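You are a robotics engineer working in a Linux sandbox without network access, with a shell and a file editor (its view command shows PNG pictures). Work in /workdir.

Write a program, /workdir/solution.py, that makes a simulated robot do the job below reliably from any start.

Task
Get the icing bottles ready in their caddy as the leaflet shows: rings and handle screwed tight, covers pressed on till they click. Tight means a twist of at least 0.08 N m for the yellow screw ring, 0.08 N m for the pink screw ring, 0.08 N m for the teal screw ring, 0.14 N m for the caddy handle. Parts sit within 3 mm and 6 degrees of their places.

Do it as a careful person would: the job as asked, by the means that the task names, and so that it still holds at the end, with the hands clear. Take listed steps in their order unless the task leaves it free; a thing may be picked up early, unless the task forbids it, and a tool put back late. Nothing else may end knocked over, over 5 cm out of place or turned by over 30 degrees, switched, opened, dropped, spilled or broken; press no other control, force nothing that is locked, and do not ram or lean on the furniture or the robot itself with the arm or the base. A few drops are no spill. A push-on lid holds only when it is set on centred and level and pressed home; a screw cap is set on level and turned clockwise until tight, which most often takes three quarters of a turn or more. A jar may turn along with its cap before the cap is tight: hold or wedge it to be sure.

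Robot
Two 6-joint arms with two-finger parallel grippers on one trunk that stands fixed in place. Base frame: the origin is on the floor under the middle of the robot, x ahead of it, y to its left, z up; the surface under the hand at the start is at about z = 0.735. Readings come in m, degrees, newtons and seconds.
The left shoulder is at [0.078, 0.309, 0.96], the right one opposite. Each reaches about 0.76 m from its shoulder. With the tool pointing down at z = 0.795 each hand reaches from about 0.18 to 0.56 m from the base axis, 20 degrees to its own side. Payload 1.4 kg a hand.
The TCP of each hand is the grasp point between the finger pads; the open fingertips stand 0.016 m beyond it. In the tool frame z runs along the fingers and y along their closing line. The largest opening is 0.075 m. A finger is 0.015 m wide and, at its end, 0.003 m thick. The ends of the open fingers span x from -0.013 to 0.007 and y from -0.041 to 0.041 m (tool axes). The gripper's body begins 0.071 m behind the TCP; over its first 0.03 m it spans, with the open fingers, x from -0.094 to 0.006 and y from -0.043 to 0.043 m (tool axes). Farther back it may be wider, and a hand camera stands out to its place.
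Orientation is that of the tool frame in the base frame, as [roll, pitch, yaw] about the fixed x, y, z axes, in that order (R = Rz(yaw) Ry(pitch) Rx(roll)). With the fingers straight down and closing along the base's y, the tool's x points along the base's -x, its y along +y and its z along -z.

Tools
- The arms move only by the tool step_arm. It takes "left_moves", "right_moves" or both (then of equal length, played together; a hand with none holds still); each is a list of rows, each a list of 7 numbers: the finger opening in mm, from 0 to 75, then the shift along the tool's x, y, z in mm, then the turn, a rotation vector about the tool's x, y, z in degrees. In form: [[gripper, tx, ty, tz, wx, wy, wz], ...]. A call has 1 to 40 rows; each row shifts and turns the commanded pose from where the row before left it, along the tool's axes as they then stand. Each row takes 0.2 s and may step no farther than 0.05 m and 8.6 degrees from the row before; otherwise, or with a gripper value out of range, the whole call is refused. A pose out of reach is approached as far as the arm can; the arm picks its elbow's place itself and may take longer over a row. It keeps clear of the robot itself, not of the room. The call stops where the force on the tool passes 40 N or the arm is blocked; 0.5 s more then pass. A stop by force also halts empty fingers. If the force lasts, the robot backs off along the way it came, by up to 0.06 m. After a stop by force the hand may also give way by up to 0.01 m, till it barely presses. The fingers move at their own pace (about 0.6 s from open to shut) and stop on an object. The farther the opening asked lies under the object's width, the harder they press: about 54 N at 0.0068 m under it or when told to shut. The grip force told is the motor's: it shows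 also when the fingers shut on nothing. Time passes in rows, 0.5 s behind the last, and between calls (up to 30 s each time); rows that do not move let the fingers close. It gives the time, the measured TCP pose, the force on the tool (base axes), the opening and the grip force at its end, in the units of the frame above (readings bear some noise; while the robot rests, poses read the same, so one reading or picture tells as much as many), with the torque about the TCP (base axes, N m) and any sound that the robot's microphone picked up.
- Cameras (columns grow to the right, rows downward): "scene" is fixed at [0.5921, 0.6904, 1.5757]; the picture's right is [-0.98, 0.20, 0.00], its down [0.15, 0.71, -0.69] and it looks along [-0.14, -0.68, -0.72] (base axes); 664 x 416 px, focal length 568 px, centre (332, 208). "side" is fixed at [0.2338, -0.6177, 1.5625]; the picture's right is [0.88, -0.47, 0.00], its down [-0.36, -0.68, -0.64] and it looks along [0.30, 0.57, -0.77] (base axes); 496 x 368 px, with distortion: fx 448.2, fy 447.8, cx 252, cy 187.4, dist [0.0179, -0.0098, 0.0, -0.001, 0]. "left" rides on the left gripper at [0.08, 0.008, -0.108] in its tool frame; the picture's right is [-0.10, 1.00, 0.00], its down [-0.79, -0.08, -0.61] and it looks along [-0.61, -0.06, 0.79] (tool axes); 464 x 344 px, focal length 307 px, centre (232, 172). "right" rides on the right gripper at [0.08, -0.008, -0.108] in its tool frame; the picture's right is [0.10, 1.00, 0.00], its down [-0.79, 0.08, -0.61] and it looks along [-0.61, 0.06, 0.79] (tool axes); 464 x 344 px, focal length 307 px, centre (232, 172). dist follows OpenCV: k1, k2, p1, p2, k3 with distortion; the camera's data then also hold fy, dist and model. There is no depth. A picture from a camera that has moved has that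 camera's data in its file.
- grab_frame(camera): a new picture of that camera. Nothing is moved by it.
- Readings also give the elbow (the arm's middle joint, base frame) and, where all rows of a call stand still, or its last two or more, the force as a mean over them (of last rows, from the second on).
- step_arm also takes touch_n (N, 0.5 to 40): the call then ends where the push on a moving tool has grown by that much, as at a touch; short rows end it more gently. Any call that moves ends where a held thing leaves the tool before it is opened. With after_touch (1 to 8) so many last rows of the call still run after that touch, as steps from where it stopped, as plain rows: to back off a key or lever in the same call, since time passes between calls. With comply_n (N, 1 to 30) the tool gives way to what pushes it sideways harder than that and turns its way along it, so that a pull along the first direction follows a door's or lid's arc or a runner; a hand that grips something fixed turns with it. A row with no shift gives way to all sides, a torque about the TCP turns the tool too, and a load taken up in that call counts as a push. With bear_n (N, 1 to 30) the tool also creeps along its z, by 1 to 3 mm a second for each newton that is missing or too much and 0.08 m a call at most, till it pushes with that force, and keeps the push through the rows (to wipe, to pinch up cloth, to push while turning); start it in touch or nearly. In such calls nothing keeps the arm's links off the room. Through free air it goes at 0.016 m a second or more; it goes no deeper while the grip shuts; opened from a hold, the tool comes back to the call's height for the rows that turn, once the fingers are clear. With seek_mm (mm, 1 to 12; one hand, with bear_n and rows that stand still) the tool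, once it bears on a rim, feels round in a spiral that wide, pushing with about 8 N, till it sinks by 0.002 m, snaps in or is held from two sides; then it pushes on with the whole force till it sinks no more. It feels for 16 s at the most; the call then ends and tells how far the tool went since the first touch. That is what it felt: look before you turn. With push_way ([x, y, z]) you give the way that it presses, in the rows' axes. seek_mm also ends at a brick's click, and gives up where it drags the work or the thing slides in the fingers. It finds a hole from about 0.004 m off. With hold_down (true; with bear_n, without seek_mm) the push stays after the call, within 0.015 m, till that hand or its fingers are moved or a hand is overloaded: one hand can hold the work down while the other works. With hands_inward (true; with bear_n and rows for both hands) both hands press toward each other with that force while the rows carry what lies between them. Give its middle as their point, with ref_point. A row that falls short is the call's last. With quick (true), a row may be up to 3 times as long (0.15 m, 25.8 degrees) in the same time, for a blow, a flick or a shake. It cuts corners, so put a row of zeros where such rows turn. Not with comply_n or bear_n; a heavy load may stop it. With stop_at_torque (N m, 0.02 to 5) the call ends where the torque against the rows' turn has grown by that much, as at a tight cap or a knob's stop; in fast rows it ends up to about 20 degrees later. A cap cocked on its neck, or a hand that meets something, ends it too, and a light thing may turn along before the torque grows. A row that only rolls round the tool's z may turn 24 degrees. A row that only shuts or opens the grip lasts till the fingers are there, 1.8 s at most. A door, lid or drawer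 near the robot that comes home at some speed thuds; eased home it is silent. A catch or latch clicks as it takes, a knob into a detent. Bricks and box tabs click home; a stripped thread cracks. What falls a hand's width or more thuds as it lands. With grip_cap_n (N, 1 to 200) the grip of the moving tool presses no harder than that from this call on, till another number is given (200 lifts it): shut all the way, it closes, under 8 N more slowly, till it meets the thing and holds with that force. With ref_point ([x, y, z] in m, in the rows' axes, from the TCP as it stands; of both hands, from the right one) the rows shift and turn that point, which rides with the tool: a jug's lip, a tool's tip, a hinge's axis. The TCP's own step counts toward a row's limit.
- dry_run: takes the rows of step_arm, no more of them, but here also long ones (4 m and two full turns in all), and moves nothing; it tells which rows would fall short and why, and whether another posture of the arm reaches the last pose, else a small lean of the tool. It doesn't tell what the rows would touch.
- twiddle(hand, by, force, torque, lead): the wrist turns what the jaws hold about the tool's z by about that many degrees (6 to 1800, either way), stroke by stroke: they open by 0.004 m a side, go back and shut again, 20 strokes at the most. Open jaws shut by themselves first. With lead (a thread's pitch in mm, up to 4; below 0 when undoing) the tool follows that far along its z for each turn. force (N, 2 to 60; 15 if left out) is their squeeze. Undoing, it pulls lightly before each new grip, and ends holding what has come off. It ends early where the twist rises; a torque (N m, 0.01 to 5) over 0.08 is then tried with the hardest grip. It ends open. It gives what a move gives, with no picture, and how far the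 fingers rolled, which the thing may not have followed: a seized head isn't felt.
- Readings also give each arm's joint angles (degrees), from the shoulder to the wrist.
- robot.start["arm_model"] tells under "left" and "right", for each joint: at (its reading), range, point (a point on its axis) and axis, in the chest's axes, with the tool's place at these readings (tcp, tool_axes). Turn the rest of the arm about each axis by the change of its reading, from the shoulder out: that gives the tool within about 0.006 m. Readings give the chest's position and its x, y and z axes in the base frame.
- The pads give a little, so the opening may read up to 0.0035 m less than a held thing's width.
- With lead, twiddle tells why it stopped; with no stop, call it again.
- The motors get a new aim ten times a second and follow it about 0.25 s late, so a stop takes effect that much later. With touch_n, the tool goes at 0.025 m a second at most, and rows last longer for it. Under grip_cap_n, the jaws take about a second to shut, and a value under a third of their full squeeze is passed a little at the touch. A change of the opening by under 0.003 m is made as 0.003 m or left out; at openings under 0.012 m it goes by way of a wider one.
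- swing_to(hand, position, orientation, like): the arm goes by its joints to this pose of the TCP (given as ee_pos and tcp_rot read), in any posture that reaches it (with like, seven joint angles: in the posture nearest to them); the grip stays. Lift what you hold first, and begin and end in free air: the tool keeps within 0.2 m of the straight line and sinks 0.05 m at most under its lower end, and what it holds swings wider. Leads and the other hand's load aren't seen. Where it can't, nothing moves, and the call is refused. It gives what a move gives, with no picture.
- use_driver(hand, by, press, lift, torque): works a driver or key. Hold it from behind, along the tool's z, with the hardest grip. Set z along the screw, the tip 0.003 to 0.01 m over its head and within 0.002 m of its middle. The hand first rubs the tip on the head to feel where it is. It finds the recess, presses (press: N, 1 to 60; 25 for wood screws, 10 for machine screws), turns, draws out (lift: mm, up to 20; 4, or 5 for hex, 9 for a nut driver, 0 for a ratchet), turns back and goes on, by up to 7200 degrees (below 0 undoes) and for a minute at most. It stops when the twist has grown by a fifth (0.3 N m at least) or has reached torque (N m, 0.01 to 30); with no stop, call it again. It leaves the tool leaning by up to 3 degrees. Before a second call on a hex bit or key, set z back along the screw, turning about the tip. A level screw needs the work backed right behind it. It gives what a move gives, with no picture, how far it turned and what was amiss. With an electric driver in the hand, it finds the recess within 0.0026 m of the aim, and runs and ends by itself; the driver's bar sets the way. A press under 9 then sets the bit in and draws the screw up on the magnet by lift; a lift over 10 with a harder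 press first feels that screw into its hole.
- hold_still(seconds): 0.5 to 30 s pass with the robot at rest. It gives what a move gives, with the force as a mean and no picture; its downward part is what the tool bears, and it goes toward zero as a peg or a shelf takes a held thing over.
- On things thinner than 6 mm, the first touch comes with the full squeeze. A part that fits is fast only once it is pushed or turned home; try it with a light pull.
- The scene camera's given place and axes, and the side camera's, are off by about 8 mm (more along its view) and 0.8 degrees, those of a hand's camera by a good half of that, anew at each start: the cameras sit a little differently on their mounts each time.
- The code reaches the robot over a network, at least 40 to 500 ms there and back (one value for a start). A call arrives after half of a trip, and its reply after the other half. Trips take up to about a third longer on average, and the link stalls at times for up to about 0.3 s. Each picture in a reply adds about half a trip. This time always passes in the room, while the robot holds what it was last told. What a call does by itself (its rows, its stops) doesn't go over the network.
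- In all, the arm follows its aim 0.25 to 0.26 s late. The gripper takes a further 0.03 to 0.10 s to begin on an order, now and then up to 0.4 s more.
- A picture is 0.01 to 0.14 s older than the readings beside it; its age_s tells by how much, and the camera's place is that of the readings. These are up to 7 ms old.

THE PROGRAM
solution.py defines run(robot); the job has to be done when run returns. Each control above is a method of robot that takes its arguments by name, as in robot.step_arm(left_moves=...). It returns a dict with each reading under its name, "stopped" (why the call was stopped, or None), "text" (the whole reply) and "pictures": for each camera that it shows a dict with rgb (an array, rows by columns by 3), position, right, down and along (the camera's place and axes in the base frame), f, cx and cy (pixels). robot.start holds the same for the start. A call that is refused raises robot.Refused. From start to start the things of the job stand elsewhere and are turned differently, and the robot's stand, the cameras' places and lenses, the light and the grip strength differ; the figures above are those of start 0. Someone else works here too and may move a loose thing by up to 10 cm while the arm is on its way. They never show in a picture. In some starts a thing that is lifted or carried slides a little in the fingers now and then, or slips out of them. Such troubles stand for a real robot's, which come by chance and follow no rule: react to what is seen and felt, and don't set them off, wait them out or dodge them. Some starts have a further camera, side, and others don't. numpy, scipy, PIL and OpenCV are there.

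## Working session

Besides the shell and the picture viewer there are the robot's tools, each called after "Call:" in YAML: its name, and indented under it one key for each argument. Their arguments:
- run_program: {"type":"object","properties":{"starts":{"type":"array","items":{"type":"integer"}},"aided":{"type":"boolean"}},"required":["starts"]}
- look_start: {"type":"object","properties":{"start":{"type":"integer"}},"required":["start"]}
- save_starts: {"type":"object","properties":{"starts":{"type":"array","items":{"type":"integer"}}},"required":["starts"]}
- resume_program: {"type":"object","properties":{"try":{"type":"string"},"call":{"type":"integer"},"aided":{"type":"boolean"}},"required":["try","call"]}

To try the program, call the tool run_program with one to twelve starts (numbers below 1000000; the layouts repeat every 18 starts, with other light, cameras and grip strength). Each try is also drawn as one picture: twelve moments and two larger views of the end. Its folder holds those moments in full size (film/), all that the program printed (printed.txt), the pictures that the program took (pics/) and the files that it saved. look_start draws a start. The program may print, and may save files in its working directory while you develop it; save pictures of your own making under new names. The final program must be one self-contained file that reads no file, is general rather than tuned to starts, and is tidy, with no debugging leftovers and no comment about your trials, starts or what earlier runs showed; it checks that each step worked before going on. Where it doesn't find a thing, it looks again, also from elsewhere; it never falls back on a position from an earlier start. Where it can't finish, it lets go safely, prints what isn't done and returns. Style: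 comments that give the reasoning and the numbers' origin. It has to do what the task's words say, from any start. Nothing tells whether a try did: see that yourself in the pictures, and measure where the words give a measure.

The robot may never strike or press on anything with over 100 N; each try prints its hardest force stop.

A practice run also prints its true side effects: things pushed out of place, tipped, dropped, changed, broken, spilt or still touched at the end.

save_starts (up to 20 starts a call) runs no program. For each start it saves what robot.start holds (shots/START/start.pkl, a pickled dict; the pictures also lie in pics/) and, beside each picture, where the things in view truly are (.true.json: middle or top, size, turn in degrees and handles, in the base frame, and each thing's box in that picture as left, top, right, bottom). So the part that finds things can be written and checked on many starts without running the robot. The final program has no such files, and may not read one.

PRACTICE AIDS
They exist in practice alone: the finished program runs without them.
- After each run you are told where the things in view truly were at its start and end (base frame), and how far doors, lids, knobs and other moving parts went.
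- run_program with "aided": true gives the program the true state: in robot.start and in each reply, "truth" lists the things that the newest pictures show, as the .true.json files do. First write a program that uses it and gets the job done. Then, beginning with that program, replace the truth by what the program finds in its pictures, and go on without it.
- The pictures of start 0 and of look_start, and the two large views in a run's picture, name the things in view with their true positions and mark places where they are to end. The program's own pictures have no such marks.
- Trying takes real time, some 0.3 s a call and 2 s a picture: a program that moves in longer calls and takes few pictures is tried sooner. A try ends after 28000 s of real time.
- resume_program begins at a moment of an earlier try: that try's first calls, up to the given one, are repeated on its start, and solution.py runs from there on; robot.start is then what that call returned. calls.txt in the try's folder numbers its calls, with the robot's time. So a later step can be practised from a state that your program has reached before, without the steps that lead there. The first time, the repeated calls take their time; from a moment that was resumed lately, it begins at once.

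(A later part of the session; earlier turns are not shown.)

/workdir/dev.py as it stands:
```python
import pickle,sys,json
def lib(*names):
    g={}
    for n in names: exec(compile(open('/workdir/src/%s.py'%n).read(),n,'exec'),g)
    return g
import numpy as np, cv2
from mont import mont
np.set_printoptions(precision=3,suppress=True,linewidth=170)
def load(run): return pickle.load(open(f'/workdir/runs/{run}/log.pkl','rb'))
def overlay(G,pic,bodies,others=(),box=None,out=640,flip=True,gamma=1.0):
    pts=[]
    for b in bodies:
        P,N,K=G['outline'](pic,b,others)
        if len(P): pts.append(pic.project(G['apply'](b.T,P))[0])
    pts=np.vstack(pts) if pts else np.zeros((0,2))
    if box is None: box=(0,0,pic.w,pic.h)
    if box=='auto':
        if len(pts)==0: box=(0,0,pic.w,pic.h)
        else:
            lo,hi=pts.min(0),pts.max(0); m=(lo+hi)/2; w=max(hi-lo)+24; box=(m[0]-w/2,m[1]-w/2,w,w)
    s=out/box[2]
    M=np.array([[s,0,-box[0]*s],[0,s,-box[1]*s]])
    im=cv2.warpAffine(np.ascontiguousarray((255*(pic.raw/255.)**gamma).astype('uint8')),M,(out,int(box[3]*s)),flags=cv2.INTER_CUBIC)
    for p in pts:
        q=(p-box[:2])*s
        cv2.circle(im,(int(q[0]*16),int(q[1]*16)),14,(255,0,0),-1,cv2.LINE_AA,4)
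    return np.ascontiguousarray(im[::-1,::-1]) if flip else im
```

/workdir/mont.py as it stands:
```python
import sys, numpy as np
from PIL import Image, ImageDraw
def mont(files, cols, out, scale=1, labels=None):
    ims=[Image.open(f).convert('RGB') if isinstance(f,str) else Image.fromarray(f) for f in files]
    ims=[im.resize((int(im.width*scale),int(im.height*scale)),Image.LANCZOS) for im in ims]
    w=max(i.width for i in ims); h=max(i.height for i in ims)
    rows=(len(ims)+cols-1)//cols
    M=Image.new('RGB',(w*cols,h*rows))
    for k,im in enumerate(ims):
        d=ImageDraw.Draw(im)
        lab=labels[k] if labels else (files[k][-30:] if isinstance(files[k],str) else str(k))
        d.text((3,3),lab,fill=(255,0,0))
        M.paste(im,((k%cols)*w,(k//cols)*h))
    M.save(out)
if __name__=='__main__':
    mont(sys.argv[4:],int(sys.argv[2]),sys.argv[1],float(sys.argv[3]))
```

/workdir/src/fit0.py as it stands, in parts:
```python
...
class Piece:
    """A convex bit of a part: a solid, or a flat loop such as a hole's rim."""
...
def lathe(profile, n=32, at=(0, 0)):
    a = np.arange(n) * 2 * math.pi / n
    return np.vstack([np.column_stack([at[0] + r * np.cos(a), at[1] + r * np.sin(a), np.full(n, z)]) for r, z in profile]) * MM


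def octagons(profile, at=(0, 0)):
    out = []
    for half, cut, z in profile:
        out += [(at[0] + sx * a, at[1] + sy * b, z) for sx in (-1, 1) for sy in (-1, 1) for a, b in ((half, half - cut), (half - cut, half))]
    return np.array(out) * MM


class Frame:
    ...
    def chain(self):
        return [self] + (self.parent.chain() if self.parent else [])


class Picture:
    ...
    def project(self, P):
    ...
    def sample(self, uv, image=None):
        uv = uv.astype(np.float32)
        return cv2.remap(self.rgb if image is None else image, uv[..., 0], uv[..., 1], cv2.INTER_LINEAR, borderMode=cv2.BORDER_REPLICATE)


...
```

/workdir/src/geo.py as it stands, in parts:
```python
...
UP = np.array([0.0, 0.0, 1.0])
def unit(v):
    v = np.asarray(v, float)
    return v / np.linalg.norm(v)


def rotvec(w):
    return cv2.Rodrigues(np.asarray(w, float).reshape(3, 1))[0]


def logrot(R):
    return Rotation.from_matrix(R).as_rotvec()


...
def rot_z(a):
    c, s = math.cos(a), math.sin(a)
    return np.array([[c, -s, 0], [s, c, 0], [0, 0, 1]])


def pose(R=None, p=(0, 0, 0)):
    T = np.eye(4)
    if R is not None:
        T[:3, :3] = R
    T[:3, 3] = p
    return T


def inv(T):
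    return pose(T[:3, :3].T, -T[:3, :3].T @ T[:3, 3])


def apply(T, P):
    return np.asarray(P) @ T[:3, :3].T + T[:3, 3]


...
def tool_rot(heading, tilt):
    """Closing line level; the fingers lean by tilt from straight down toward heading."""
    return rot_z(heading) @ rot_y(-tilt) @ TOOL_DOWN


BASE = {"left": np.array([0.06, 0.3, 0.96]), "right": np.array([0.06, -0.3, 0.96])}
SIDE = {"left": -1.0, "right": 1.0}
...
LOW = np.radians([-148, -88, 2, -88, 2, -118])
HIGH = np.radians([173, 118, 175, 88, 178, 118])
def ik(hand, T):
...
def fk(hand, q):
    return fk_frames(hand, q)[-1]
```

View /workdir/tmp/a.png

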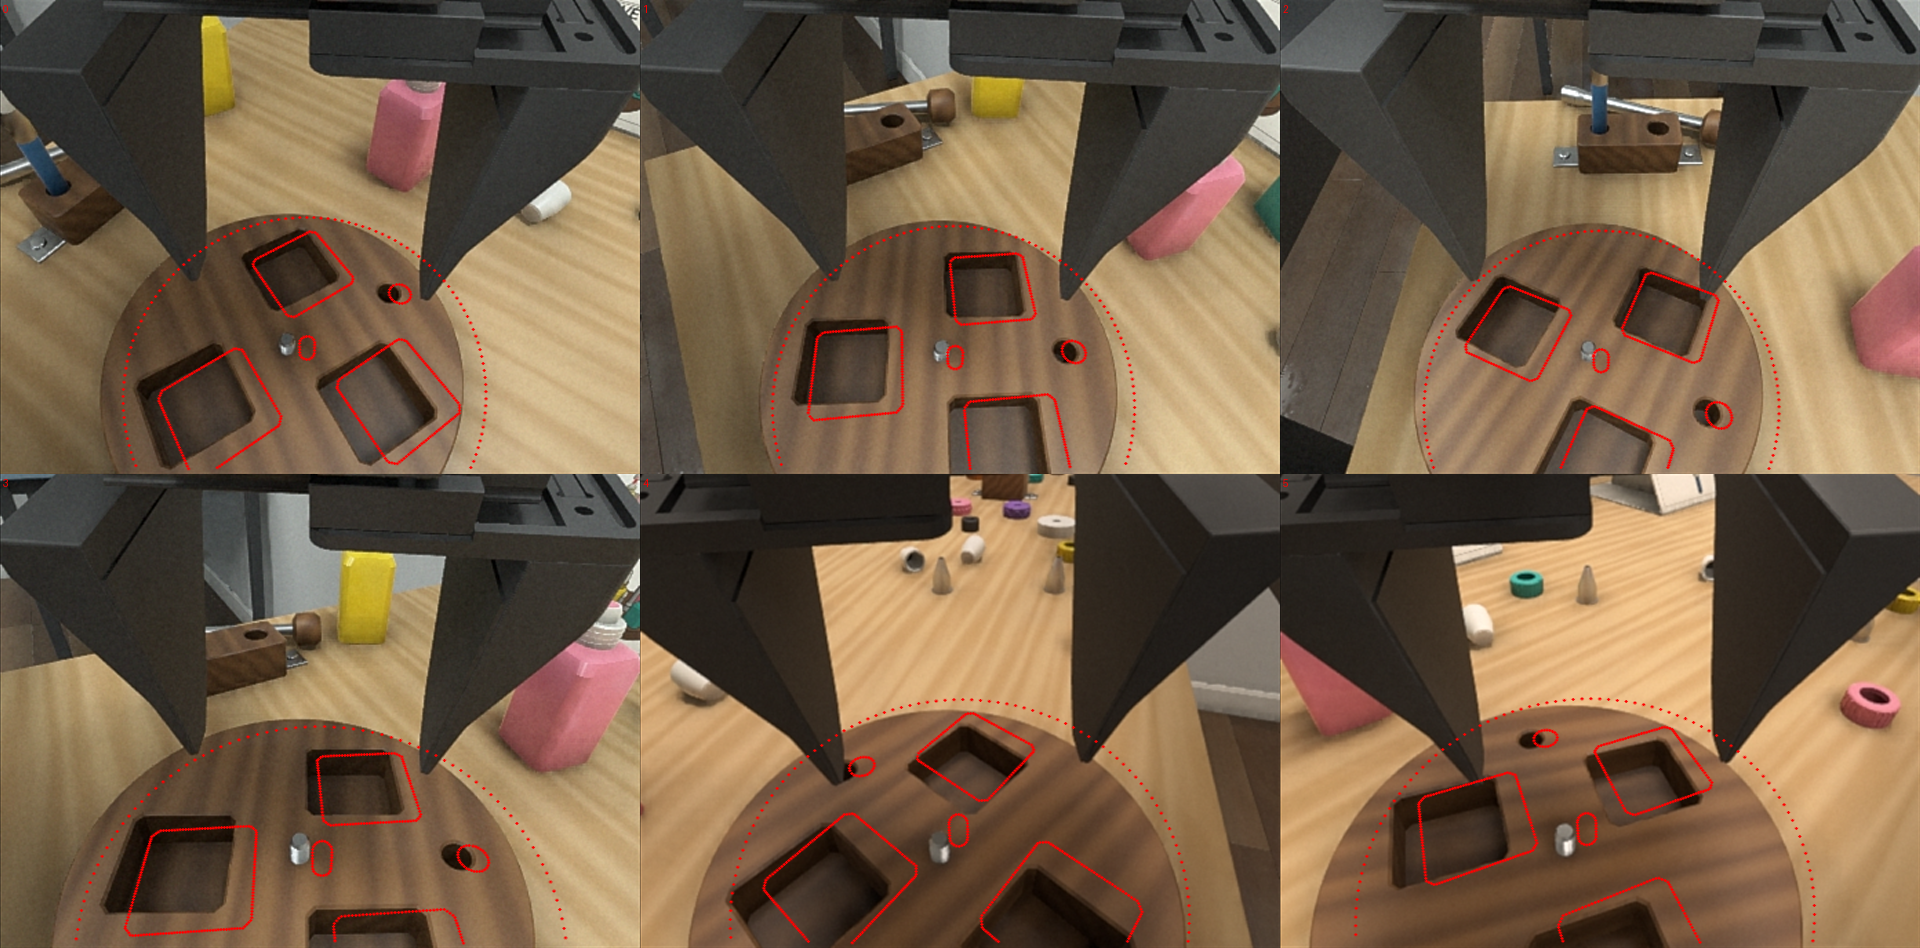

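```bash
cd /workdir && cat >> dev.py <<'E'
def campose(G,d):
    u,_,v=np.linalg.svd(np.column_stack([d['right'],d['down'],d['along']])); return G['pose'](u@v,d['position'])
def hull_dist(uv,pts):
    a=cv2.convexHull(uv.astype(np.float32),returnPoints=False).ravel(); e=uv[np.roll(a,-1)]-uv[a]
    n=np.column_stack([e[:,1],-e[:,0]]); n/=np.linalg.norm(n,axis=1)[:,None]+1e-12
    return (pts@n.T-(uv[a]*n).sum(1)).max(1)
def bundle(G,groups,setshape,p,free,sig=2.0,rounds=4,reaches=(3,2),others=(),verbose=True):
    """groups: list of lists of (pic, body); setshape(p) rebuilds the shapes. Frames with sigma are private to a group."""
    p=np.array(p,float); apply=G['apply']
    for it in range(rounds):
        setshape(p); data=[]
        for pairs in groups:
            st=G['fit'](pairs,others,reaches)
            data.append([None if s is None else (s[0]+s[1]*s[3][:,None],s[2],s[4]) for s in st])
        def res(pairs,dat):
            out=[np.zeros(0)]
            for (pic,body),d in zip(pairs,dat):
                if d is None: continue
                r=np.zeros(len(d[0]))
                for k in np.unique(d[1]):
                    m=d[1]==k; r[m]=hull_dist(pic.project(apply(body.T,body.shape[k].verts))[0],d[0][m])
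                out.append(r*np.sqrt(d[2])/1.2)
            return np.concatenate(out)
        r0=[res(g,d) for g,d in zip(groups,data)]
        Jp=[[] for g in groups]
        for j in free:
            q=p.copy(); q[j]+=0.02; setshape(q)
            for k,(g,d) in enumerate(zip(groups,data)): Jp[k].append((res(g,d)-r0[k])/0.02)
        setshape(p); H=np.eye(len(free))/np.broadcast_to(sig,len(free))**2; b=np.zeros(len(free)); keep=[]
        for k,(g,d) in enumerate(zip(groups,data)):
            fr=[]
            for pic,body in g: fr+=[f for f in pic.frame.chain()+body.chain() if f.sigma.any() and f not in fr]
            Jx=[];off=[]
            for f in fr:
                D=G['inv'](f.prior)@f.local; o=np.r_[D[:3,3],G['logrot'](D[:3,:3])]
                for a in np.nonzero(f.sigma)[0]:
                    e=np.zeros(6); e[a]=1e-5; L=f.local; f.local=L@G['pose'](G['rotvec'](e[3:]),e[:3]); Jx.append((res(g,d)-r0[k])/1e-5*f.sigma[a]); f.local=L; off.append(o[a]/f.sigma[a])
            Jx=np.array(Jx).T.reshape(len(r0[k]),-1); A=np.array(Jp[k]).T; Hx=np.linalg.inv(Jx.T@Jx+np.eye(Jx.shape[1])); C=A.T@Jx; bx=-Jx.T@r0[k]-np.array(off)
            H+=A.T@A-C@Hx@C.T; b+=-A.T@r0[k]-C@Hx@bx
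        dp=np.linalg.solve(H,b); p[free]+=dp
        if verbose: print('rms %.3f'%np.sqrt(np.mean(np.concatenate(r0)**2)),p.round(2))
    print('sd',np.sqrt(np.diag(np.linalg.inv(H))).round(2)); setshape(p)
    return p
def coarse(G,pic,body,R=24):
    """shift the camera so that the outline lies on edges"""
    P,N,K=G['outline'](pic,body,spacing=4)
    if len(P)<5: return
    uv,_=pic.project(G['apply'](body.T,P))
    L=np.log(pic.rgb+25); gx=cv2.GaussianBlur(cv2.Sobel(L,cv2.CV_32F,1,0)/8,(0,0),1.2); gy=cv2.GaussianBlur(cv2.Sobel(L,cv2.CV_32F,0,1)/8,(0,0),1.2)
    sh=np.mgrid[-R:R+1,-R:R+1].reshape(2,-1).T.astype(float)
    q=uv[None]+sh[:,None]
    g=np.linalg.norm(pic.sample(q,gx)*N[None,:,:1]+pic.sample(q,gy)*N[None,:,1:],axis=2)
    s=sh[np.minimum(g,0.06).sum(1).argmax()]
    m=uv.mean(0); a,b=G['unit'](pic.ray(m+s)),G['unit'](pic.ray(m))
    T=pic.frame.local.copy(); T[:3,:3]=G['rotvec'](np.cross(a,b))@T[:3,:3]; pic.frame.local=T
E
cat > g2.py <<'E'
from dev import *
G=lib('geo','fit0'); globals().update(G)
def caddy_shape(p):
    R,H,py,ph,pc,hy,hr,px,py2,sr,st,sh=p
    S=[Piece(lathe([(R,0),(R,H)],96),'any')]
    for at in ((0,py),(-px,-py2),(px,-py2)):
        S.append(Piece(octagons([(ph,pc,H)],at),'dark',UP))
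    S.append(Piece(lathe([(hr,H)],24,(0,-hy)),'dark',UP))
    S.append(Piece(lathe([(sr,H),(sr,sh),(st,42)],16),'any'))
    return S
p=[95,28,52,23.5,3,66,6.5,45,26,4,3,40]
groups=[];cads=[]
for run in ('004_start12','004_start1','004_start3'):
  L=load(run)
  t=[t for l in L for t in l[1]['truth'] if t['name']=='bottle caddy'][0]
  cad=Frame(pose(rot_z(t['yaw']*DEG),t['centre'][:2]+[0.735]),shape=caddy_shape(p)); cads.append(cad)
  for l in L:
    if not l[0].startswith('caddy'): continue
    d=list(l[1]['pictures'].values())[0]
    pic=Picture(d,Frame(campose(G,d),mm=15,deg=4))
    coarse(G,pic,cad); fit([(pic,cad)],reaches=(12,10,8,6,4,3)); groups.append([(pic,cad)])
def setshape(p):
    S=caddy_shape(p)
    for c in cads: c.shape=S
p=bundle(G,groups,setshape,p,list(range(1,12)),rounds=6,reaches=(4,3,2))
mont([overlay(G,g[0][0],[g[0][1]],out=464) for g in groups[::2]],4,'tmp/a.png')
for g in groups:
    f=g[0][0].frame; print((f.local[:3,3]-f.prior[:3,3])*1000,np.degrees(logrot(f.local[:3,:3]@f.prior[:3,:3].T)))
E
time python3 g2.py
```

```text
rms 0.187 [95.   28.3  52.   23.35  3.   66.18  6.45 44.99 26.11  3.96  3.1  40.22]
rms 0.190 [95.   28.46 52.   23.24  3.04 66.31  6.41 45.02 26.17  3.93  3.16 40.39]
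rms 0.193 [95.   28.49 52.01 23.16  3.11 66.43  6.39 45.04 26.21  3.9   3.16 40.45]
rms 0.196 [95.   28.45 52.05 23.07  3.16 66.55  6.37 45.06 26.24  3.86  3.15 40.4 ]
rms 0.197 [95.   28.46 52.14 22.98  3.18 66.71  6.36 45.09 26.27  3.82  3.2  40.43]
rms 0.200 [95.   28.52 52.28 22.86  3.13 66.85  6.33 45.17 26.28  3.82  3.27 40.38]
sd [0.21 0.05 0.01 0.06 0.13 0.07 0.03 0.04 0.05 0.18 0.47]
[ 7.565 -7.345  1.215] [-1.583  0.105  2.913]
[  5.662 -10.971   0.132] [-2.262 -0.749  2.311]
[ 9.699 -3.226  2.469] [-1.405  0.177  2.976]
[ 8.526 -7.011  1.933] [-2.067 -0.998  2.66 ]
[11.162  1.585  3.019] [-1.633  0.188  2.363]
[ 8.833 -0.652  3.876] [-2.037 -1.136  2.327]
[ 9.675 -5.599  2.117] [-1.647 -0.402  2.691]
[10.805 -8.702  0.806] [-2.25  -1.319  2.668]
[-9.5   -9.239 -7.77 ] [-2.045 -0.093  2.888]
[-4.937 -9.337 -8.019] [-2.521 -0.394  2.761]
[ 1.995 -5.455 -5.377] [-2.852 -0.042  2.362]
[-8.796 -4.197  1.61 ] [-0.93   0.304 -1.339]
[-10.187  -6.047   2.893] [-1.034  0.619 -1.871]
[-6.072 -9.466  3.882] [-0.77   0.982 -1.814]
[ -4.767 -11.255   3.852] [-0.05   0.676 -0.993]
[ -9.332 -11.07   -0.116] [-0.579  1.032 -1.245]
[-5.038  5.316  7.93 ] [2.628 2.078 0.855]
[-4.205  4.199  5.552] [ 1.429  1.951 -0.019]
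[-2.907 -2.058  4.456] [1.828 1.65  0.245]
[ 2.194 -7.903  0.504] [-4.079  1.38   0.452]
[-0.342 -4.564  3.4  ] [-4.651  1.796 -0.172]
[ 0.116 -5.337  5.566] [-4.3    2.07  -0.239]
[ 4.602 -8.261  4.993] [-3.384  1.843  0.656]
[-0.585 -7.593  0.677] [-4.272  1.85  -0.602]
[-11.16    7.688   6.976] [0.044 0.058 2.87 ]
[-11.33    2.437   6.885] [-0.157  0.281  2.648]
[-9.949 -4.652  6.645] [0.142 0.044 3.047]
real	0m5.280s
user	0m5.247s
sys	0m0.363s
```

View /workdir/tmp/a.png

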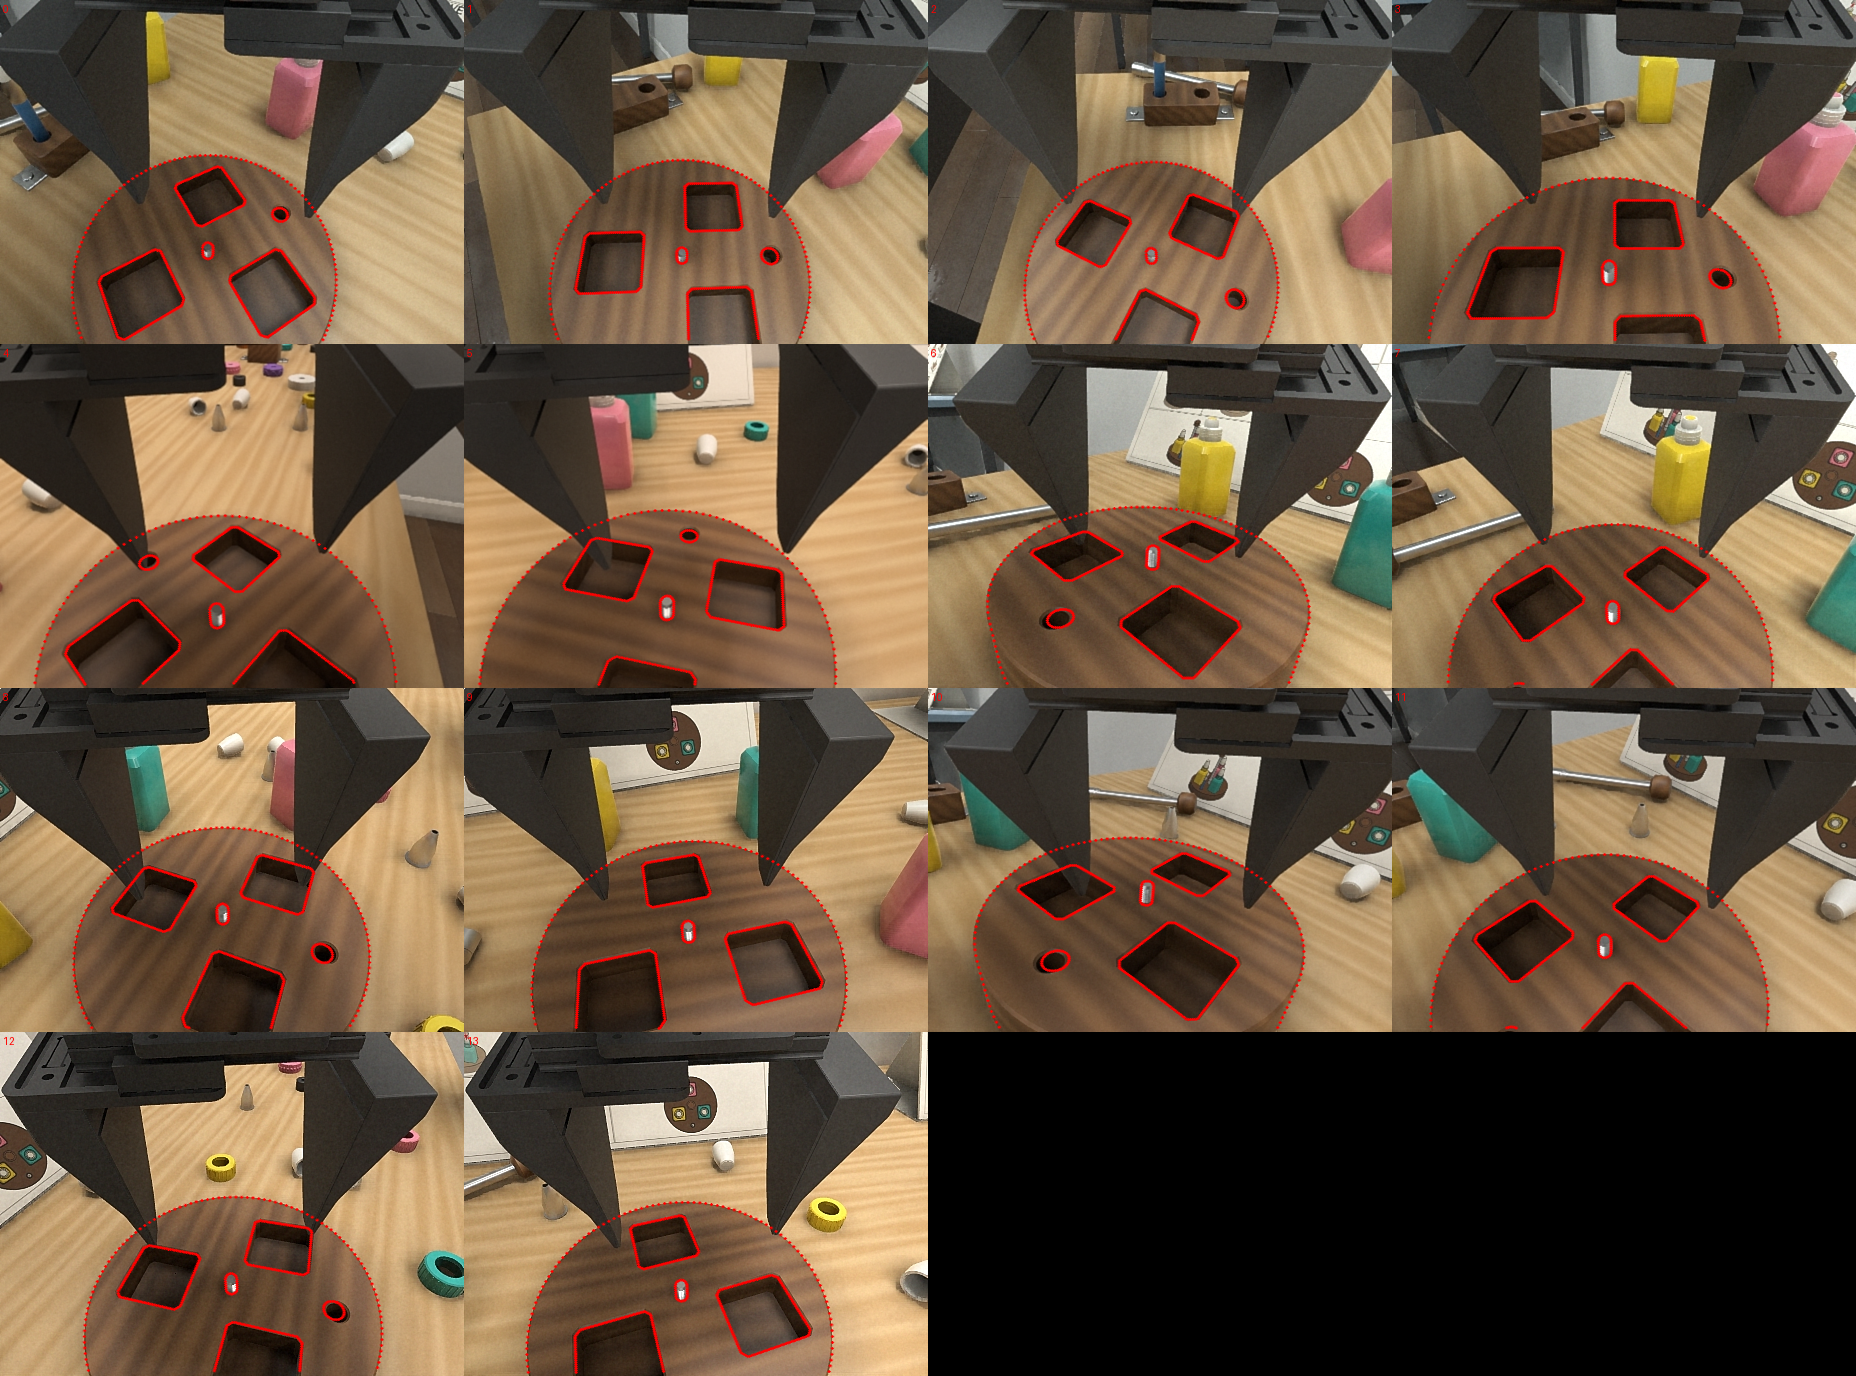

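```bash
cd /workdir && cat > src/spy.py <<'E'
import pickle, time as _time, traceback as _tb
class Spy:
    """development only: logs every call"""
    def __init__(s,robot):
        s._r=robot; s.start=robot.start; s.Refused=robot.Refused; s.log=[('start',{},dict(robot.start))]
    def note(s,tag,data=None): s.log.append(('note',tag,data))
    def __getattr__(s,name):
        f=getattr(s._r,name)
        def call(**k):
            r=f(**k); s.log.append((name,k,dict(r))); return r
        return call
    def save(s): pickle.dump(s.log,open('log.pkl','wb'))
E
cat > src/expbase.py <<'E'
def read_pose(r,h):
    return pose(Rotation.from_euler('xyz',r[h+'_tcp_rot'],degrees=True).as_matrix(),r[h+'_ee_pos'])
class Arm:
    def __init__(s,robot,h):
        s.robot,s.h=robot,h; s.cmd=read_pose(robot.start,h); s.r=robot.start; s.g=75
    def rows(s,T,mm=40,deg=8):
        dp=T[:3,3]-s.cmd[:3,3]; w=logrot(s.cmd[:3,:3].T@T[:3,:3])
        n=max(1,math.ceil(np.linalg.norm(dp)*1000/mm),math.ceil(np.degrees(np.linalg.norm(w))/deg))
        out=[];R=s.cmd[:3,:3]
        for i in range(n):
            out.append([s.g]+list(R.T@dp/n*1000)+list(np.degrees(w/n))); R=R@rotvec(w/n)
        return out
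    def go(s,T,**k):
        rows=s.rows(T,k.pop('mm',40),k.pop('deg',8))+[[s.g,0,0,0,0,0,0]]*k.pop('rest',0)
        s.r=s.robot.step_arm(**{s.h+'_moves':[[float(x) for x in r] for r in rows]},**k); s.cmd=T.copy()
        s.robot.note('cmd',(s.h,s.cmd.copy()))
        if 'out of reach' in s.r['text'] or s.r['stopped']:
            print('short',s.r['stopped'],[x for x in s.r['text'].split('\n') if 'out of reach' in x]); s.cmd=read_pose(s.r,s.h); s.robot.note('short')
        return s.r
    def snap(s,tag,cam=None):
        s.robot.note('snap',tag)
        return s.robot.grab_frame(camera=cam or s.h)
def cam_in_tool(h):
    sg=1 if h=='right' else -1
    along=unit([-0.6093,0.0595*sg,0.7907]); right=unit([0.0975*sg,0.9952,0]); right=unit(right-along*(right@along))
    return pose(np.column_stack([right,np.cross(along,right),along]),(0.08,-0.008*sg,-0.108))
def view(h,target,dist,heading,tilt,px=(232,110),roll=0):
    R=tool_rot(np.radians(heading),np.radians(tilt))@rot_z(np.radians(roll)); C=cam_in_tool(h)
    d=R@C[:3,:3]@unit([(px[0]-232)/307,(px[1]-172)/307,1])
    return pose(R,np.asarray(target)-dist*d-R@C[:3,3])
def ok(h,T):
    q=ik(h,T)
    return q is not None and (q>LOW+0.08).all() and (q<HIGH-0.08).all() and q[2]>np.radians(35)
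def run(robot):
    robot=Spy(robot)
    try: main(robot)
    except Exception: _tb.print_exc()
    robot.save()
E
cat > src/exp2.py <<'E'
def main(robot):
    A={h:Arm(robot,h) for h in('left','right')}
    tr=robot.start['truth']
    cad=[np.array(t['centre']) for t in tr if t['name']=='bottle caddy'][0]
    home={'left':pose(tool_rot(0,0),(0.28,0.45,1.0)),'right':pose(tool_rot(0,0),(0.28,-0.45,1.0))}
    rng=np.random.default_rng(1)
    for h in A: A[h].go(home[h])
    def clear(T):
        return all(apply(T,p)[2]>0.89 and apply(T,p)[0]>0.24 for p in [(0,0.04,0.016),(0,-0.04,0.016),(0.08,0,-0.108),(-0.09,0,-0.07)])
    for h in A:
        a=A[h]; az=np.degrees(np.arctan2(cad[1]-BASE[h][1],cad[0]-BASE[h][0]))
        Ts=[]
        while len(Ts)<36:
            T=view(h,cad,rng.uniform(0.2,0.38),az+rng.uniform(-60,60),rng.uniform(-20,45),(232+rng.uniform(-40,40),rng.uniform(50,110)),rng.uniform(-30,30))
            if ok(h,T) and clear(T): Ts.append(T)
        cur=Ts.pop(0)
        while True:
            a.go(cur); a.snap('rand')
            if not Ts: break
            k=np.argsort([np.abs(ik(h,T)-ik(h,cur)).sum() for T in Ts])[min(len(Ts)-1,rng.integers(3))]
            cur=Ts.pop(k)
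        for d in np.arange(0.2,0.5,0.01):
            T=view(h,cad,d,az,15,(232,80))
            if ok(h,T) and clear(T) and T[2,3]>0.91: break
        a.go(T); q0=ik(h,T)
        for j in range(6):
            amp=[0.6,0.6,0.6,1.5,1.5,1.5][j]
            for k in [3,2,1,0,-1,-2,-3,-2,-1,0,1,2,3,0]:
                q=q0.copy(); q[j]+=np.radians(amp*k); a.go(fk(h,q)); a.snap('joint%d'%j)
        a.go(pose(tool_rot(0,0),(0.45,0.15*SIDE[h]*-1,0.89)))
        for g in (75,60,45,30,20,12,0,75):
            a.g=g; a.go(a.cmd,rest=2); a.snap('open%d'%g)
        a.go(pose(tool_rot(0,0),(0.4,0.2*SIDE[h]*-1,0.95))); a.go(home[h])
E
cat src/geo.py src/spy.py src/expbase.py src/exp2.py > solution.py
```

```text
(no output)
```

Call:
run_program:
  starts: [12,1,3,7]
  aided: true

```text
start 12: the program ran to its end; ended at 428 s after 522 calls; force stops 0; side effects: none; picture: runs/005_start12/film.png
truly, at the start (base frame, m): bottle caddy middle [0.332, 0.055, 0.756], turned 63.0 degrees; yellow icing bottle middle [0.5, 0.26, 0.786], turned 151.0 degrees; piping nozzle middle [0.428, -0.252, 0.752], turned 38.0 degrees; pink icing bottle middle [0.522, 0.071, 0.786], turned 168.0 degrees; piping nozzle middle [0.531, -0.158, 0.752], turned 162.0 degrees; teal icing bottle middle [0.627, 0.027, 0.786], turned 156.0 degrees; piping nozzle middle [0.317, -0.284, 0.752], turned -115.0 degrees; nozzle brush middle [0.341, 0.245, 0.796], turned -90.0 degrees; yellow screw ring middle [0.308, -0.379, 0.743], turned -177.0 degrees; nozzle cover middle [0.42, -0.339, 0.746], turned 176.0 degrees; pink screw ring middle [0.275, -0.176, 0.743], turned -139.0 degrees; nozzle cover middle [0.481, -0.3, 0.746], turned 39.0 degrees; teal screw ring middle [0.585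, -0.127, 0.743], turned -24.0 degrees; nozzle cover middle [0.54, -0.04, 0.746], turned -110.0 degrees; caddy handle middle [0.381, 0.293, 0.747], turned 155.0 degrees; white guide ring middle [0.335, -0.47, 0.743], turned -90.0 degrees
truly, at the end (base frame, m): bottle caddy middle [0.332, 0.055, 0.756], turned 63.0 degrees; yellow icing bottle middle [0.5, 0.26, 0.786], turned 151.0 degrees; piping nozzle middle [0.428, -0.252, 0.752], turned 38.0 degrees; pink icing bottle middle [0.522, 0.071, 0.786], turned 168.0 degrees; piping nozzle middle [0.531, -0.158, 0.752], turned 162.0 degrees; teal icing bottle middle [0.627, 0.027, 0.786], turned 156.0 degrees; piping nozzle middle [0.317, -0.284, 0.752], turned -115.0 degrees; nozzle brush middle [0.341, 0.245, 0.796], turned -90.0 degrees; yellow screw ring middle [0.308, -0.379, 0.743], turned -177.0 degrees; nozzle cover middle [0.42, -0.339, 0.746], turned 176.0 degrees; pink screw ring middle [0.275, -0.176, 0.743], turned -139.0 degrees; nozzle cover middle [0.481, -0.3, 0.746], turned 39.0 degrees; teal screw ring middle [0.585, -0.127, 0.743], turned -24.0 degrees; nozzle cover middle [0.54, -0.04, 0.746], turned -110.0 degrees; caddy handle middle [0.381, 0.293, 0.747], turned 155.0 degrees; white guide ring middle [0.335, -0.47, 0.743], turned -90.0 degrees
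short None ['left hand out of reach, approached as far as the arm can: row 1 (row 1: joint 4 at its end (1 is at the shoulder); short by 0.009 m and 2.0 degrees)']
short None ['left hand out of reach, approached as far as the arm can: row 1 (row 1: joint 4 at its end (1 is at the shoulder); short by 0.007 m and 1.0 degrees)']
short None ['left hand out of reach, approached as far as the arm can: row 1 (row 1: joint 4 at its end (1 is at the shoulder); short by 0.004 m and 1.0 degrees)']
short None ['left hand out of reach, approached as far as the arm can: row 1 (row 1: joint 4 at its end (1 is at the shoulder); short by 0.011 m and 3.0 degrees)']

start 1: the program ran to its end; ended at 294 s after 522 calls; force stops 0; side effects: none; picture: runs/005_start1/film.png
truly, at the start (base frame, m): bottle caddy middle [0.44, 0.035, 0.756], turned -90.0 degrees; yellow icing bottle middle [0.593, 0.101, 0.786], turned -18.0 degrees; piping nozzle middle [0.471, -0.196, 0.752], turned -153.0 degrees; pink icing bottle middle [0.424, -0.13, 0.786], turned -127.0 degrees; piping nozzle middle [0.239, -0.212, 0.752], turned -127.0 degrees; teal icing bottle middle [0.574, -0.069, 0.786], turned -88.0 degrees; piping nozzle middle [0.304, -0.107, 0.752], turned -91.0 degrees; nozzle brush middle [0.341, 0.295, 0.796], turned -90.0 degrees; yellow screw ring middle [0.296, 0.056, 0.743], turned 115.0 degrees; nozzle cover middle [0.471, -0.245, 0.746], turned -129.0 degrees; pink screw ring middle [0.35, -0.202, 0.743], turned -102.0 degrees; nozzle cover middle [0.263, -0.062, 0.746], turned 38.0 degrees; teal screw ring middle [0.395, -0.275, 0.743], turned -119.0 degrees; nozzle cover middle [0.54, -0.231, 0.746], turned 147.0 degrees; caddy handle middle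 [0.412, 0.2, 0.747], turned -8.0 degrees; white guide ring middle [0.335, -0.42, 0.743], turned -90.0 degrees
truly, at the end (base frame, m): bottle caddy middle [0.44, 0.035, 0.756], turned -90.0 degrees; yellow icing bottle middle [0.593, 0.101, 0.786], turned -18.0 degrees; piping nozzle middle [0.471, -0.196, 0.752], turned -153.0 degrees; pink icing bottle middle [0.424, -0.13, 0.786], turned -127.0 degrees; piping nozzle middle [0.239, -0.212, 0.752], turned -127.0 degrees; teal icing bottle middle [0.574, -0.069, 0.786], turned -88.0 degrees; piping nozzle middle [0.304, -0.107, 0.752], turned -91.0 degrees; nozzle brush middle [0.341, 0.295, 0.796], turned -90.0 degrees; yellow screw ring middle [0.296, 0.056, 0.743], turned 115.0 degrees; nozzle cover middle [0.471, -0.245, 0.746], turned -129.0 degrees; pink screw ring middle [0.35, -0.202, 0.743], turned -102.0 degrees; nozzle cover middle [0.263, -0.062, 0.746], turned 38.0 degrees; teal screw ring middle [0.395, -0.275, 0.743], turned -119.0 degrees; nozzle cover middle [0.54, -0.231, 0.746], turned 147.0 degrees; caddy handle middle [0.412, 0.2, 0.747], turned -8.0 degrees; white guide ring middle [0.335, -0.42, 0.743], turned -90.0 degrees

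start 3: the program ran to its end; ended at 479 s after 522 calls; force stops 0; side effects: none; picture: runs/005_start3/film.png
truly, at the start (base frame, m): bottle caddy middle [0.427, 0.005, 0.756], turned -85.0 degrees; yellow icing bottle middle [0.338, 0.195, 0.786], turned -12.0 degrees; piping nozzle middle [0.494, 0.18, 0.752], turned 108.0 degrees; pink icing bottle middle [0.271, 0.083, 0.786], turned 63.0 degrees; piping nozzle middle [0.519, -0.311, 0.752], turned 51.0 degrees; teal icing bottle middle [0.418, 0.198, 0.786], turned 119.0 degrees; piping nozzle middle [0.564, 0.107, 0.752], turned -172.0 degrees; nozzle brush middle [0.341, 0.295, 0.796], turned -90.0 degrees; yellow screw ring middle [0.496, -0.147, 0.743], turned 180.0 degrees; nozzle cover middle [0.608, -0.079, 0.746], turned -95.0 degrees; pink screw ring middle [0.307, -0.264, 0.743], turned -118.0 degrees; nozzle cover middle [0.413, -0.181, 0.746], turned 24.0 degrees; teal screw ring middle [0.283, -0.072, 0.743], turned -73.0 degrees; nozzle cover middle [0.361, -0.177, 0.746], turned -4.0 degrees; caddy handle middle [0.604, 0.203, 0.747], turned 119.0 degrees; white guide ring middle [0.335, -0.42, 0.743], turned -90.0 degrees
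truly, at the end (base frame, m): bottle caddy middle [0.427, 0.005, 0.756], turned -85.0 degrees; yellow icing bottle middle [0.338, 0.195, 0.786], turned -12.0 degrees; piping nozzle middle [0.494, 0.18, 0.752], turned 108.0 degrees; pink icing bottle middle [0.271, 0.083, 0.786], turned 63.0 degrees; piping nozzle middle [0.519, -0.311, 0.752], turned 51.0 degrees; teal icing bottle middle [0.418, 0.198, 0.786], turned 119.0 degrees; piping nozzle middle [0.564, 0.107, 0.752], turned -172.0 degrees; nozzle brush middle [0.341, 0.295, 0.796], turned -90.0 degrees; yellow screw ring middle [0.496, -0.147, 0.743], turned 180.0 degrees; nozzle cover middle [0.608, -0.079, 0.746], turned -95.0 degrees; pink screw ring middle [0.307, -0.264, 0.743], turned -118.0 degrees; nozzle cover middle [0.413, -0.181, 0.746], turned 24.0 degrees; teal screw ring middle [0.283, -0.072, 0.743], turned -73.0 degrees; nozzle cover middle [0.361, -0.177, 0.746], turned -4.0 degrees; caddy handle middle [0.604, 0.203, 0.747], turned 119.0 degrees; white guide ring middle [0.335, -0.42, 0.743], turned -90.0 degrees

start 7: the program ran to its end; ended at 437 s after 522 calls; force stops 0; side effects: none; picture: runs/005_start7/film.png
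truly, at the start (base frame, m): bottle caddy middle [0.44, -0.065, 0.756], turned -90.0 degrees; yellow icing bottle middle [0.566, 0.187, 0.786], turned 122.0 degrees; piping nozzle middle [0.629, -0.317, 0.752], turned 24.0 degrees; pink icing bottle middle [0.249, 0.113, 0.786], turned 38.0 degrees; piping nozzle middle [0.249, -0.358, 0.752], turned 115.0 degrees; teal icing bottle middle [0.448, 0.12, 0.786], turned 10.0 degrees; piping nozzle middle [0.48, -0.207, 0.752], turned -119.0 degrees; nozzle brush middle [0.341, 0.195, 0.796], turned -90.0 degrees; yellow screw ring middle [0.606, -0.041, 0.743], turned 67.0 degrees; nozzle cover middle [0.623, -0.14, 0.746], turned -5.0 degrees; pink screw ring middle [0.283, -0.157, 0.743], turned -71.0 degrees; nozzle cover middle [0.525, -0.271, 0.746], turned 85.0 degrees; teal screw ring middle [0.403, -0.301, 0.743], turned -116.0 degrees; nozzle cover middle [0.289, -0.235, 0.746], turned -154.0 degrees; caddy handle middle [0.35, 0.113, 0.747], turned -47.0 degrees; white guide ring middle [0.335, -0.52, 0.743], turned -90.0 degrees
truly, at the end (base frame, m): bottle caddy middle [0.44, -0.065, 0.756], turned -90.0 degrees; yellow icing bottle middle [0.566, 0.187, 0.786], turned 122.0 degrees; piping nozzle middle [0.629, -0.317, 0.752], turned 24.0 degrees; pink icing bottle middle [0.249, 0.113, 0.786], turned 38.0 degrees; piping nozzle middle [0.249, -0.358, 0.752], turned 115.0 degrees; teal icing bottle middle [0.448, 0.12, 0.786], turned 10.0 degrees; piping nozzle middle [0.48, -0.207, 0.752], turned -119.0 degrees; nozzle brush middle [0.341, 0.195, 0.796], turned -90.0 degrees; yellow screw ring middle [0.606, -0.041, 0.743], turned 67.0 degrees; nozzle cover middle [0.623, -0.14, 0.746], turned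 -5.0 degrees; pink screw ring middle [0.283, -0.157, 0.743], turned -71.0 degrees; nozzle cover middle [0.525, -0.271, 0.746], turned 85.0 degrees; teal screw ring middle [0.403, -0.301, 0.743], turned -116.0 degrees; nozzle cover middle [0.289, -0.235, 0.746], turned -154.0 degrees; caddy handle middle [0.35, 0.113, 0.747], turned -47.0 degrees; white guide ring middle [0.335, -0.52, 0.743], turned -90.0 degrees
```

```bash
cd /workdir && df -h . | tail -1 && du -sh runs && python3 -c "import matplotlib; print(matplotlib.__version__)"; cat > g3.py <<'E'
from dev import *
G=lib('geo','fit0'); globals().update(G)
def caddy_shape(p):
    R,H,py,ph,pc,hy,hr,px,py2,sr,st,sh=p
    S=[Piece(lathe([(R,0),(R,H)],96),'any')]
    for at in ((0,py),(-px,-py2),(px,-py2)):
        S.append(Piece(octagons([(ph,pc,H-1)],at),'dark',UP))
    S.append(Piece(lathe([(hr,H-1)],24,(0,-hy)),'dark',UP))
    S.append(Piece(lathe([(sr,H),(sr,sh),(st,42)],16),'any'))
    return S
def read_pose(r,h):
    return pose(Rotation.from_euler('xyz',r[h+'_tcp_rot'],degrees=True).as_matrix(),r[h+'_ee_pos'])
p=[95,28.5,52.5,22.6,3,68.5,6.3,45.4,26.25,3.9,3.2,40.4]
groups=[];cads=[];recs=[]
for s in (12,1,3,7):
  L=load('005_start%d'%s)
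  t=[t for t in L[0][2]['truth'] if t['name']=='bottle caddy'][0]
  cad=Frame(pose(rot_z(t['yaw']*DEG),t['centre'][:2]+[0.735]),shape=caddy_shape(p)); cads.append(cad)
  corr={}
  for name,k,r in L:
    if name=='step_arm': last=r
    if name=='note' and k=='cmd': h,cmd=r
    if name=='note' and k=='snap': tag=r
    if name=='grab_frame' and not tag.startswith('open'):
        d=r['pictures'][h]
        C=campose(G,d)
        pic=Picture(d,Frame(C,mm=15,deg=4))
        if h in corr: pic.frame.local=C@corr[h]
        coarse(G,pic,cad,24 if h not in corr else 14); st=fit([(pic,cad)],reaches=(12,10,8,6,4,3,2))
        sc=st[0][4].mean()
        if sc>0.5: corr[h]=inv(C)@pic.frame.local
        recs.append(dict(s=s,h=h,tag=tag,cmd=cmd,read=read_pose(last,h),q=np.radians(np.delete(last[h+'_joint angles'],2)),C=C,fr=pic.frame,sc=sc,force=last[h+'_contact_force'],tq=last[h+'_wrist_torque']))
        if tag=='rand' and sc>0.5 and len(recs)%3==0: groups.append([(pic,cad)])
def setshape(p):
    S=caddy_shape(p)
    for c in cads: c.shape=S
for r in recs: r['true']=r.pop('fr').local
pickle.dump(recs,open('tmp/recs.pkl','wb'))
print(np.percentile([r['sc'] for r in recs],[1,5,25,50,75]))
p=bundle(G,groups,setshape,p,list(range(1,12)),rounds=5,reaches=(4,3,2))
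E
time python3 g3.py
```

```text
/dev/vda        252G  2.3G   79G   3% /
908M	runs
[0.126 0.15  0.876 0.928 0.974]
rms 0.158 [95.   27.59 52.5  22.84  3.22 68.64  6.33 45.48 26.24  3.8   2.48 39.39]
rms 0.151 [95.   27.11 52.48 22.94  3.32 68.66  6.34 45.52 26.22  3.73  2.12 38.98]
rms 0.148 [95.   26.9  52.46 22.99  3.38 68.67  6.34 45.53 26.21  3.69  1.94 38.89]
rms 0.148 [95.   26.83 52.45 23.03  3.43 68.66  6.33 45.53 26.19  3.66  1.86 38.92]
rms 0.147 [95.   26.79 52.45 23.05  3.47 68.66  6.34 45.53 26.17  3.63  1.8  39.  ]
sd [0.22 0.11 0.03 0.09 0.09 0.05 0.05 0.08 0.05 0.18 0.28]Traceback (most recent call last):
  File "<string>", line 1, in <module>
    import matplotlib; print(matplotlib.__version__)
    ^^^^^^^^^^^^^^^^^
ModuleNotFoundError: No module named 'matplotlib'

real	0m29.412s
user	0m29.287s
sys	0m1.043s
```

```bash
cd /workdir && sed -i 's/^p=\[95.*/p=[94,27.5,52,22.8,3.3,68,6.3,45.03,26,3.7,2.2,39.3]/' g3.py && sed -i '$d' g3.py && python3 g3.py && cat > g4.py <<'E'
from dev import *
G=lib('geo','fit0'); globals().update(G)
recs=pickle.load(open('tmp/recs.pkl','rb'))
np.set_printoptions(precision=1)
for s,h in ((1,'left'),(1,'right'),(7,'right')):
  print('=====',s,h)
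  for j in range(6):
    R=[r for r in recs if r['s']==s and r['h']==h and r['tag']=='joint%d'%j]
    qc=np.array([ik(h,r['cmd']) for r in R]); q=np.array([r['q'] for r in R])
    # true joint angles, taking the first picture's offset as fixed
    K=inv(R[0]['true'])@R[0]['read']
    qt=np.array([ik(h,r['true']@K) for r in R])
    if s==1 and h=='left': print('cmd ',np.degrees(qc[:,j]-qc[3,j]))
    print(j,'read',np.degrees(q[:,j]-qc[3,j])); print('  t-r ',np.degrees(qt[:,j]-q[:,j]))
E
python3 g4.py
```

```text
[0.133 0.151 0.924 0.972 1.015]
===== 1 left
cmd  [ 1.8  1.2  0.6  0.  -0.6 -1.2 -1.8 -1.2 -0.6  0.   0.6  1.2  1.8  0. ]
0 read [ 1.6  1.5  1.3  0.6 -0.1 -0.9 -1.2 -1.1 -0.9 -0.2  0.3  0.8  1.5  0.7]
  t-r  [ 0.   0.1  0.3  0.4  0.3  0.4  0.3  0.2  0.   0.  -0.1  0.1 -0.1  0.2]
cmd  [ 1.8  1.2  0.6  0.  -0.6 -1.2 -1.8 -1.2 -0.6  0.   0.6  1.2  1.8  0. ]
1 read [1.6 1.6 1.5 1.5 1.5 0.9 0.2 0.1 0.2 0.2 0.2 0.3 0.3 0.2]
  t-r  [-0.  -0.   0.1  0.1  0.1  0.1  0.1  0.3 -0.1 -0.1 -0.1 -0.  -0.1  0. ]
cmd  [ 1.8  1.2  0.6  0.  -0.6 -1.2 -1.8 -1.2 -0.6  0.   0.6  1.2  1.8  0. ]
2 read [ 1.7  1.8  1.8  1.2  0.6 -0.3 -0.4 -0.4 -0.4 -0.3 -0.   0.8  1.2  1.1]
  t-r  [ 0.  -0.1 -0.1  0.2 -0.2  0.1 -0.1 -0.2 -0.2 -0.3 -0.   0.   0.1  0.2]
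cmd  [ 4.5  3.   1.5  0.  -1.5 -3.  -4.5 -3.  -1.5  0.   1.5  3.   4.5  0. ]
3 read [ 2.8  3.2  3.1  1.7  0.2 -0.8 -2.6 -2.8 -2.6 -1.4  0.1  1.7  3.3  2.5]
  t-r  [ 0.   0.1  0.1  0.1  0.3 -0.2 -0.1  0.3  0.1 -0.5  0.1 -0.1 -0.2  0.1]
cmd  [ 4.5  3.   1.5  0.  -1.5 -3.  -4.5 -3.  -1.5  0.   1.5  3.   4.5  0. ]
4 read [ 2.7  3.1  2.7  1.4 -0.1 -1.6 -3.1 -3.1 -2.6 -1.4  0.2  1.6  3.3  1.7]
  t-r  [-0.1 -0.1  0.1  0.1  0.2  0.1  0.1  0.  -0.1 -0.1 -0.1 -0.2 -0.3  0.2]
cmd  [ 4.5  3.   1.5  0.  -1.5 -3.  -4.5 -3.  -1.5  0.   1.5  3.   4.5  0. ]
5 read [ 3.   3.5  2.5  0.9 -0.5 -1.9 -3.7 -3.8 -2.7 -1.1  0.4  2.   3.2  1.2]
  t-r  [ 0.  -0.1 -0.  -0.1  0.2 -0.  -0.3 -0.3 -0.1 -0.2 -0.1 -0.2  0.2  0.1]
===== 1 right
0 read [ 1.1  0.9  0.8  0.3 -0.3 -1.  -1.4 -1.3 -1.1 -0.4  0.1  0.7  1.5  0.3]
  t-r  [-0.   0.2  0.4  0.3  0.2  0.4  0.2  0.1 -0.1 -0.  -0.  -0.  -0.1  0.2]
1 read [0.5 0.5 0.5 0.5 0.4 0.4 0.4 0.4 0.4 0.4 0.4 0.5 0.5 0.4]
  t-r  [ 0.  -0.1 -0.   0.1  0.2  0.2  0.1  0.2  0.2  0.2  0.3  0.1  0.2  0.2]
2 read [ 0.6  0.6  0.6  0.6  0.2 -0.4 -0.5 -0.5 -0.5 -0.5 -0.3 -0.3  0.1  0.1]
  t-r  [-0.2 -0.4 -0.3 -0.2 -0.5 -0.8 -0.5 -0.5 -0.5 -0.5 -0.6 -0.5 -0.5 -0.4]
3 read [ 2.8  3.2  2.8  1.4  0.1 -1.4 -2.9 -3.2 -2.6 -1.4  0.1  1.9  3.2  1.6]
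  t-r  [ 0.   0.1 -0.2 -0.1  0.   0.4  0.  -0.2 -0.3  0.2  0.2  0.1 -0.1 -0.1]
4 read [ 3.   3.4  2.7  1.1 -0.6 -1.9 -3.5 -3.6 -2.7 -1.   0.6  2.3  3.6  1.5]
  t-r  [0.  0.2 0.4 0.3 0.4 0.3 0.3 0.2 0.1 0.1 0.2 0.1 0.1 0.3]
5 read [ 3.6  3.6  2.7  1.3 -0.3 -1.8 -3.4 -3.4 -2.8 -1.3  0.3  1.7  3.2  1.5]
  t-r  [ 0.   0.  -0.  -0.2 -0.  -0.1 -0.2 -0.2 -0.2 -0.  -0.2 -0.5  0.  -0.3]
===== 7 right
0 read [ 1.3  1.1  0.9  0.5 -0.1 -0.8 -1.2 -1.1 -0.9 -0.6 -0.1  0.7  1.3  0.6]
  t-r  [-0.1  0.2  0.4  0.3  0.4  0.5  0.5  0.3  0.1 -0.   0.1  0.   0.   0.4]
1 read [0.9 0.8 0.8 0.8 0.7 0.7 0.3 0.3 0.3 0.3 0.3 0.4 0.5 0.4]
  t-r  [-0.   0.   0.1  0.   0.2  0.1  0.1  0.1  0.   0.   0.1 -0.  -0.1  0. ]
2 read [ 0.7  0.7  0.7  0.6  0.4  0.1 -0.9 -0.9 -0.9 -0.6 -0.5  0.1  0.6  0.7]
  t-r  [-0.1  0.  -0.1  0.   0.2 -0.   0.9  0.8  0.8  0.6  0.5 -0.   0.4  0.2]
3 read [ 2.6  3.   2.7  1.5  0.2 -1.3 -2.8 -3.3 -3.1 -1.6 -0.1  1.4  2.9  1.5]
  t-r  [ 0.  -0.3 -0.2 -0.2 -0.2 -0.2 -0.7 -0.5 -0.5  0.2  0.3  0.1 -0.1 -0.3]
4 read [ 2.8  3.2  2.5  1.  -0.5 -2.  -3.5 -3.4 -2.6 -1.2  0.3  1.9  3.2  1.3]
  t-r  [-0.  -0.3 -0.2 -0.2 -0.1 -0.1 -0.  -0.2 -0.3 -0.2 -0.1 -0.2 -0.3 -0.3]
5 read [ 3.   3.8  2.6  0.9 -0.7 -1.9 -3.6 -3.6 -2.4 -0.9  0.4  2.1  3.7  1.4]
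  t-r  [ 0.  -0.5 -0.7 -0.5 -0.6 -0.7 -0.5 -0.6 -0.4 -0.4 -0.3 -0.5 -0.4 -0.8]
```

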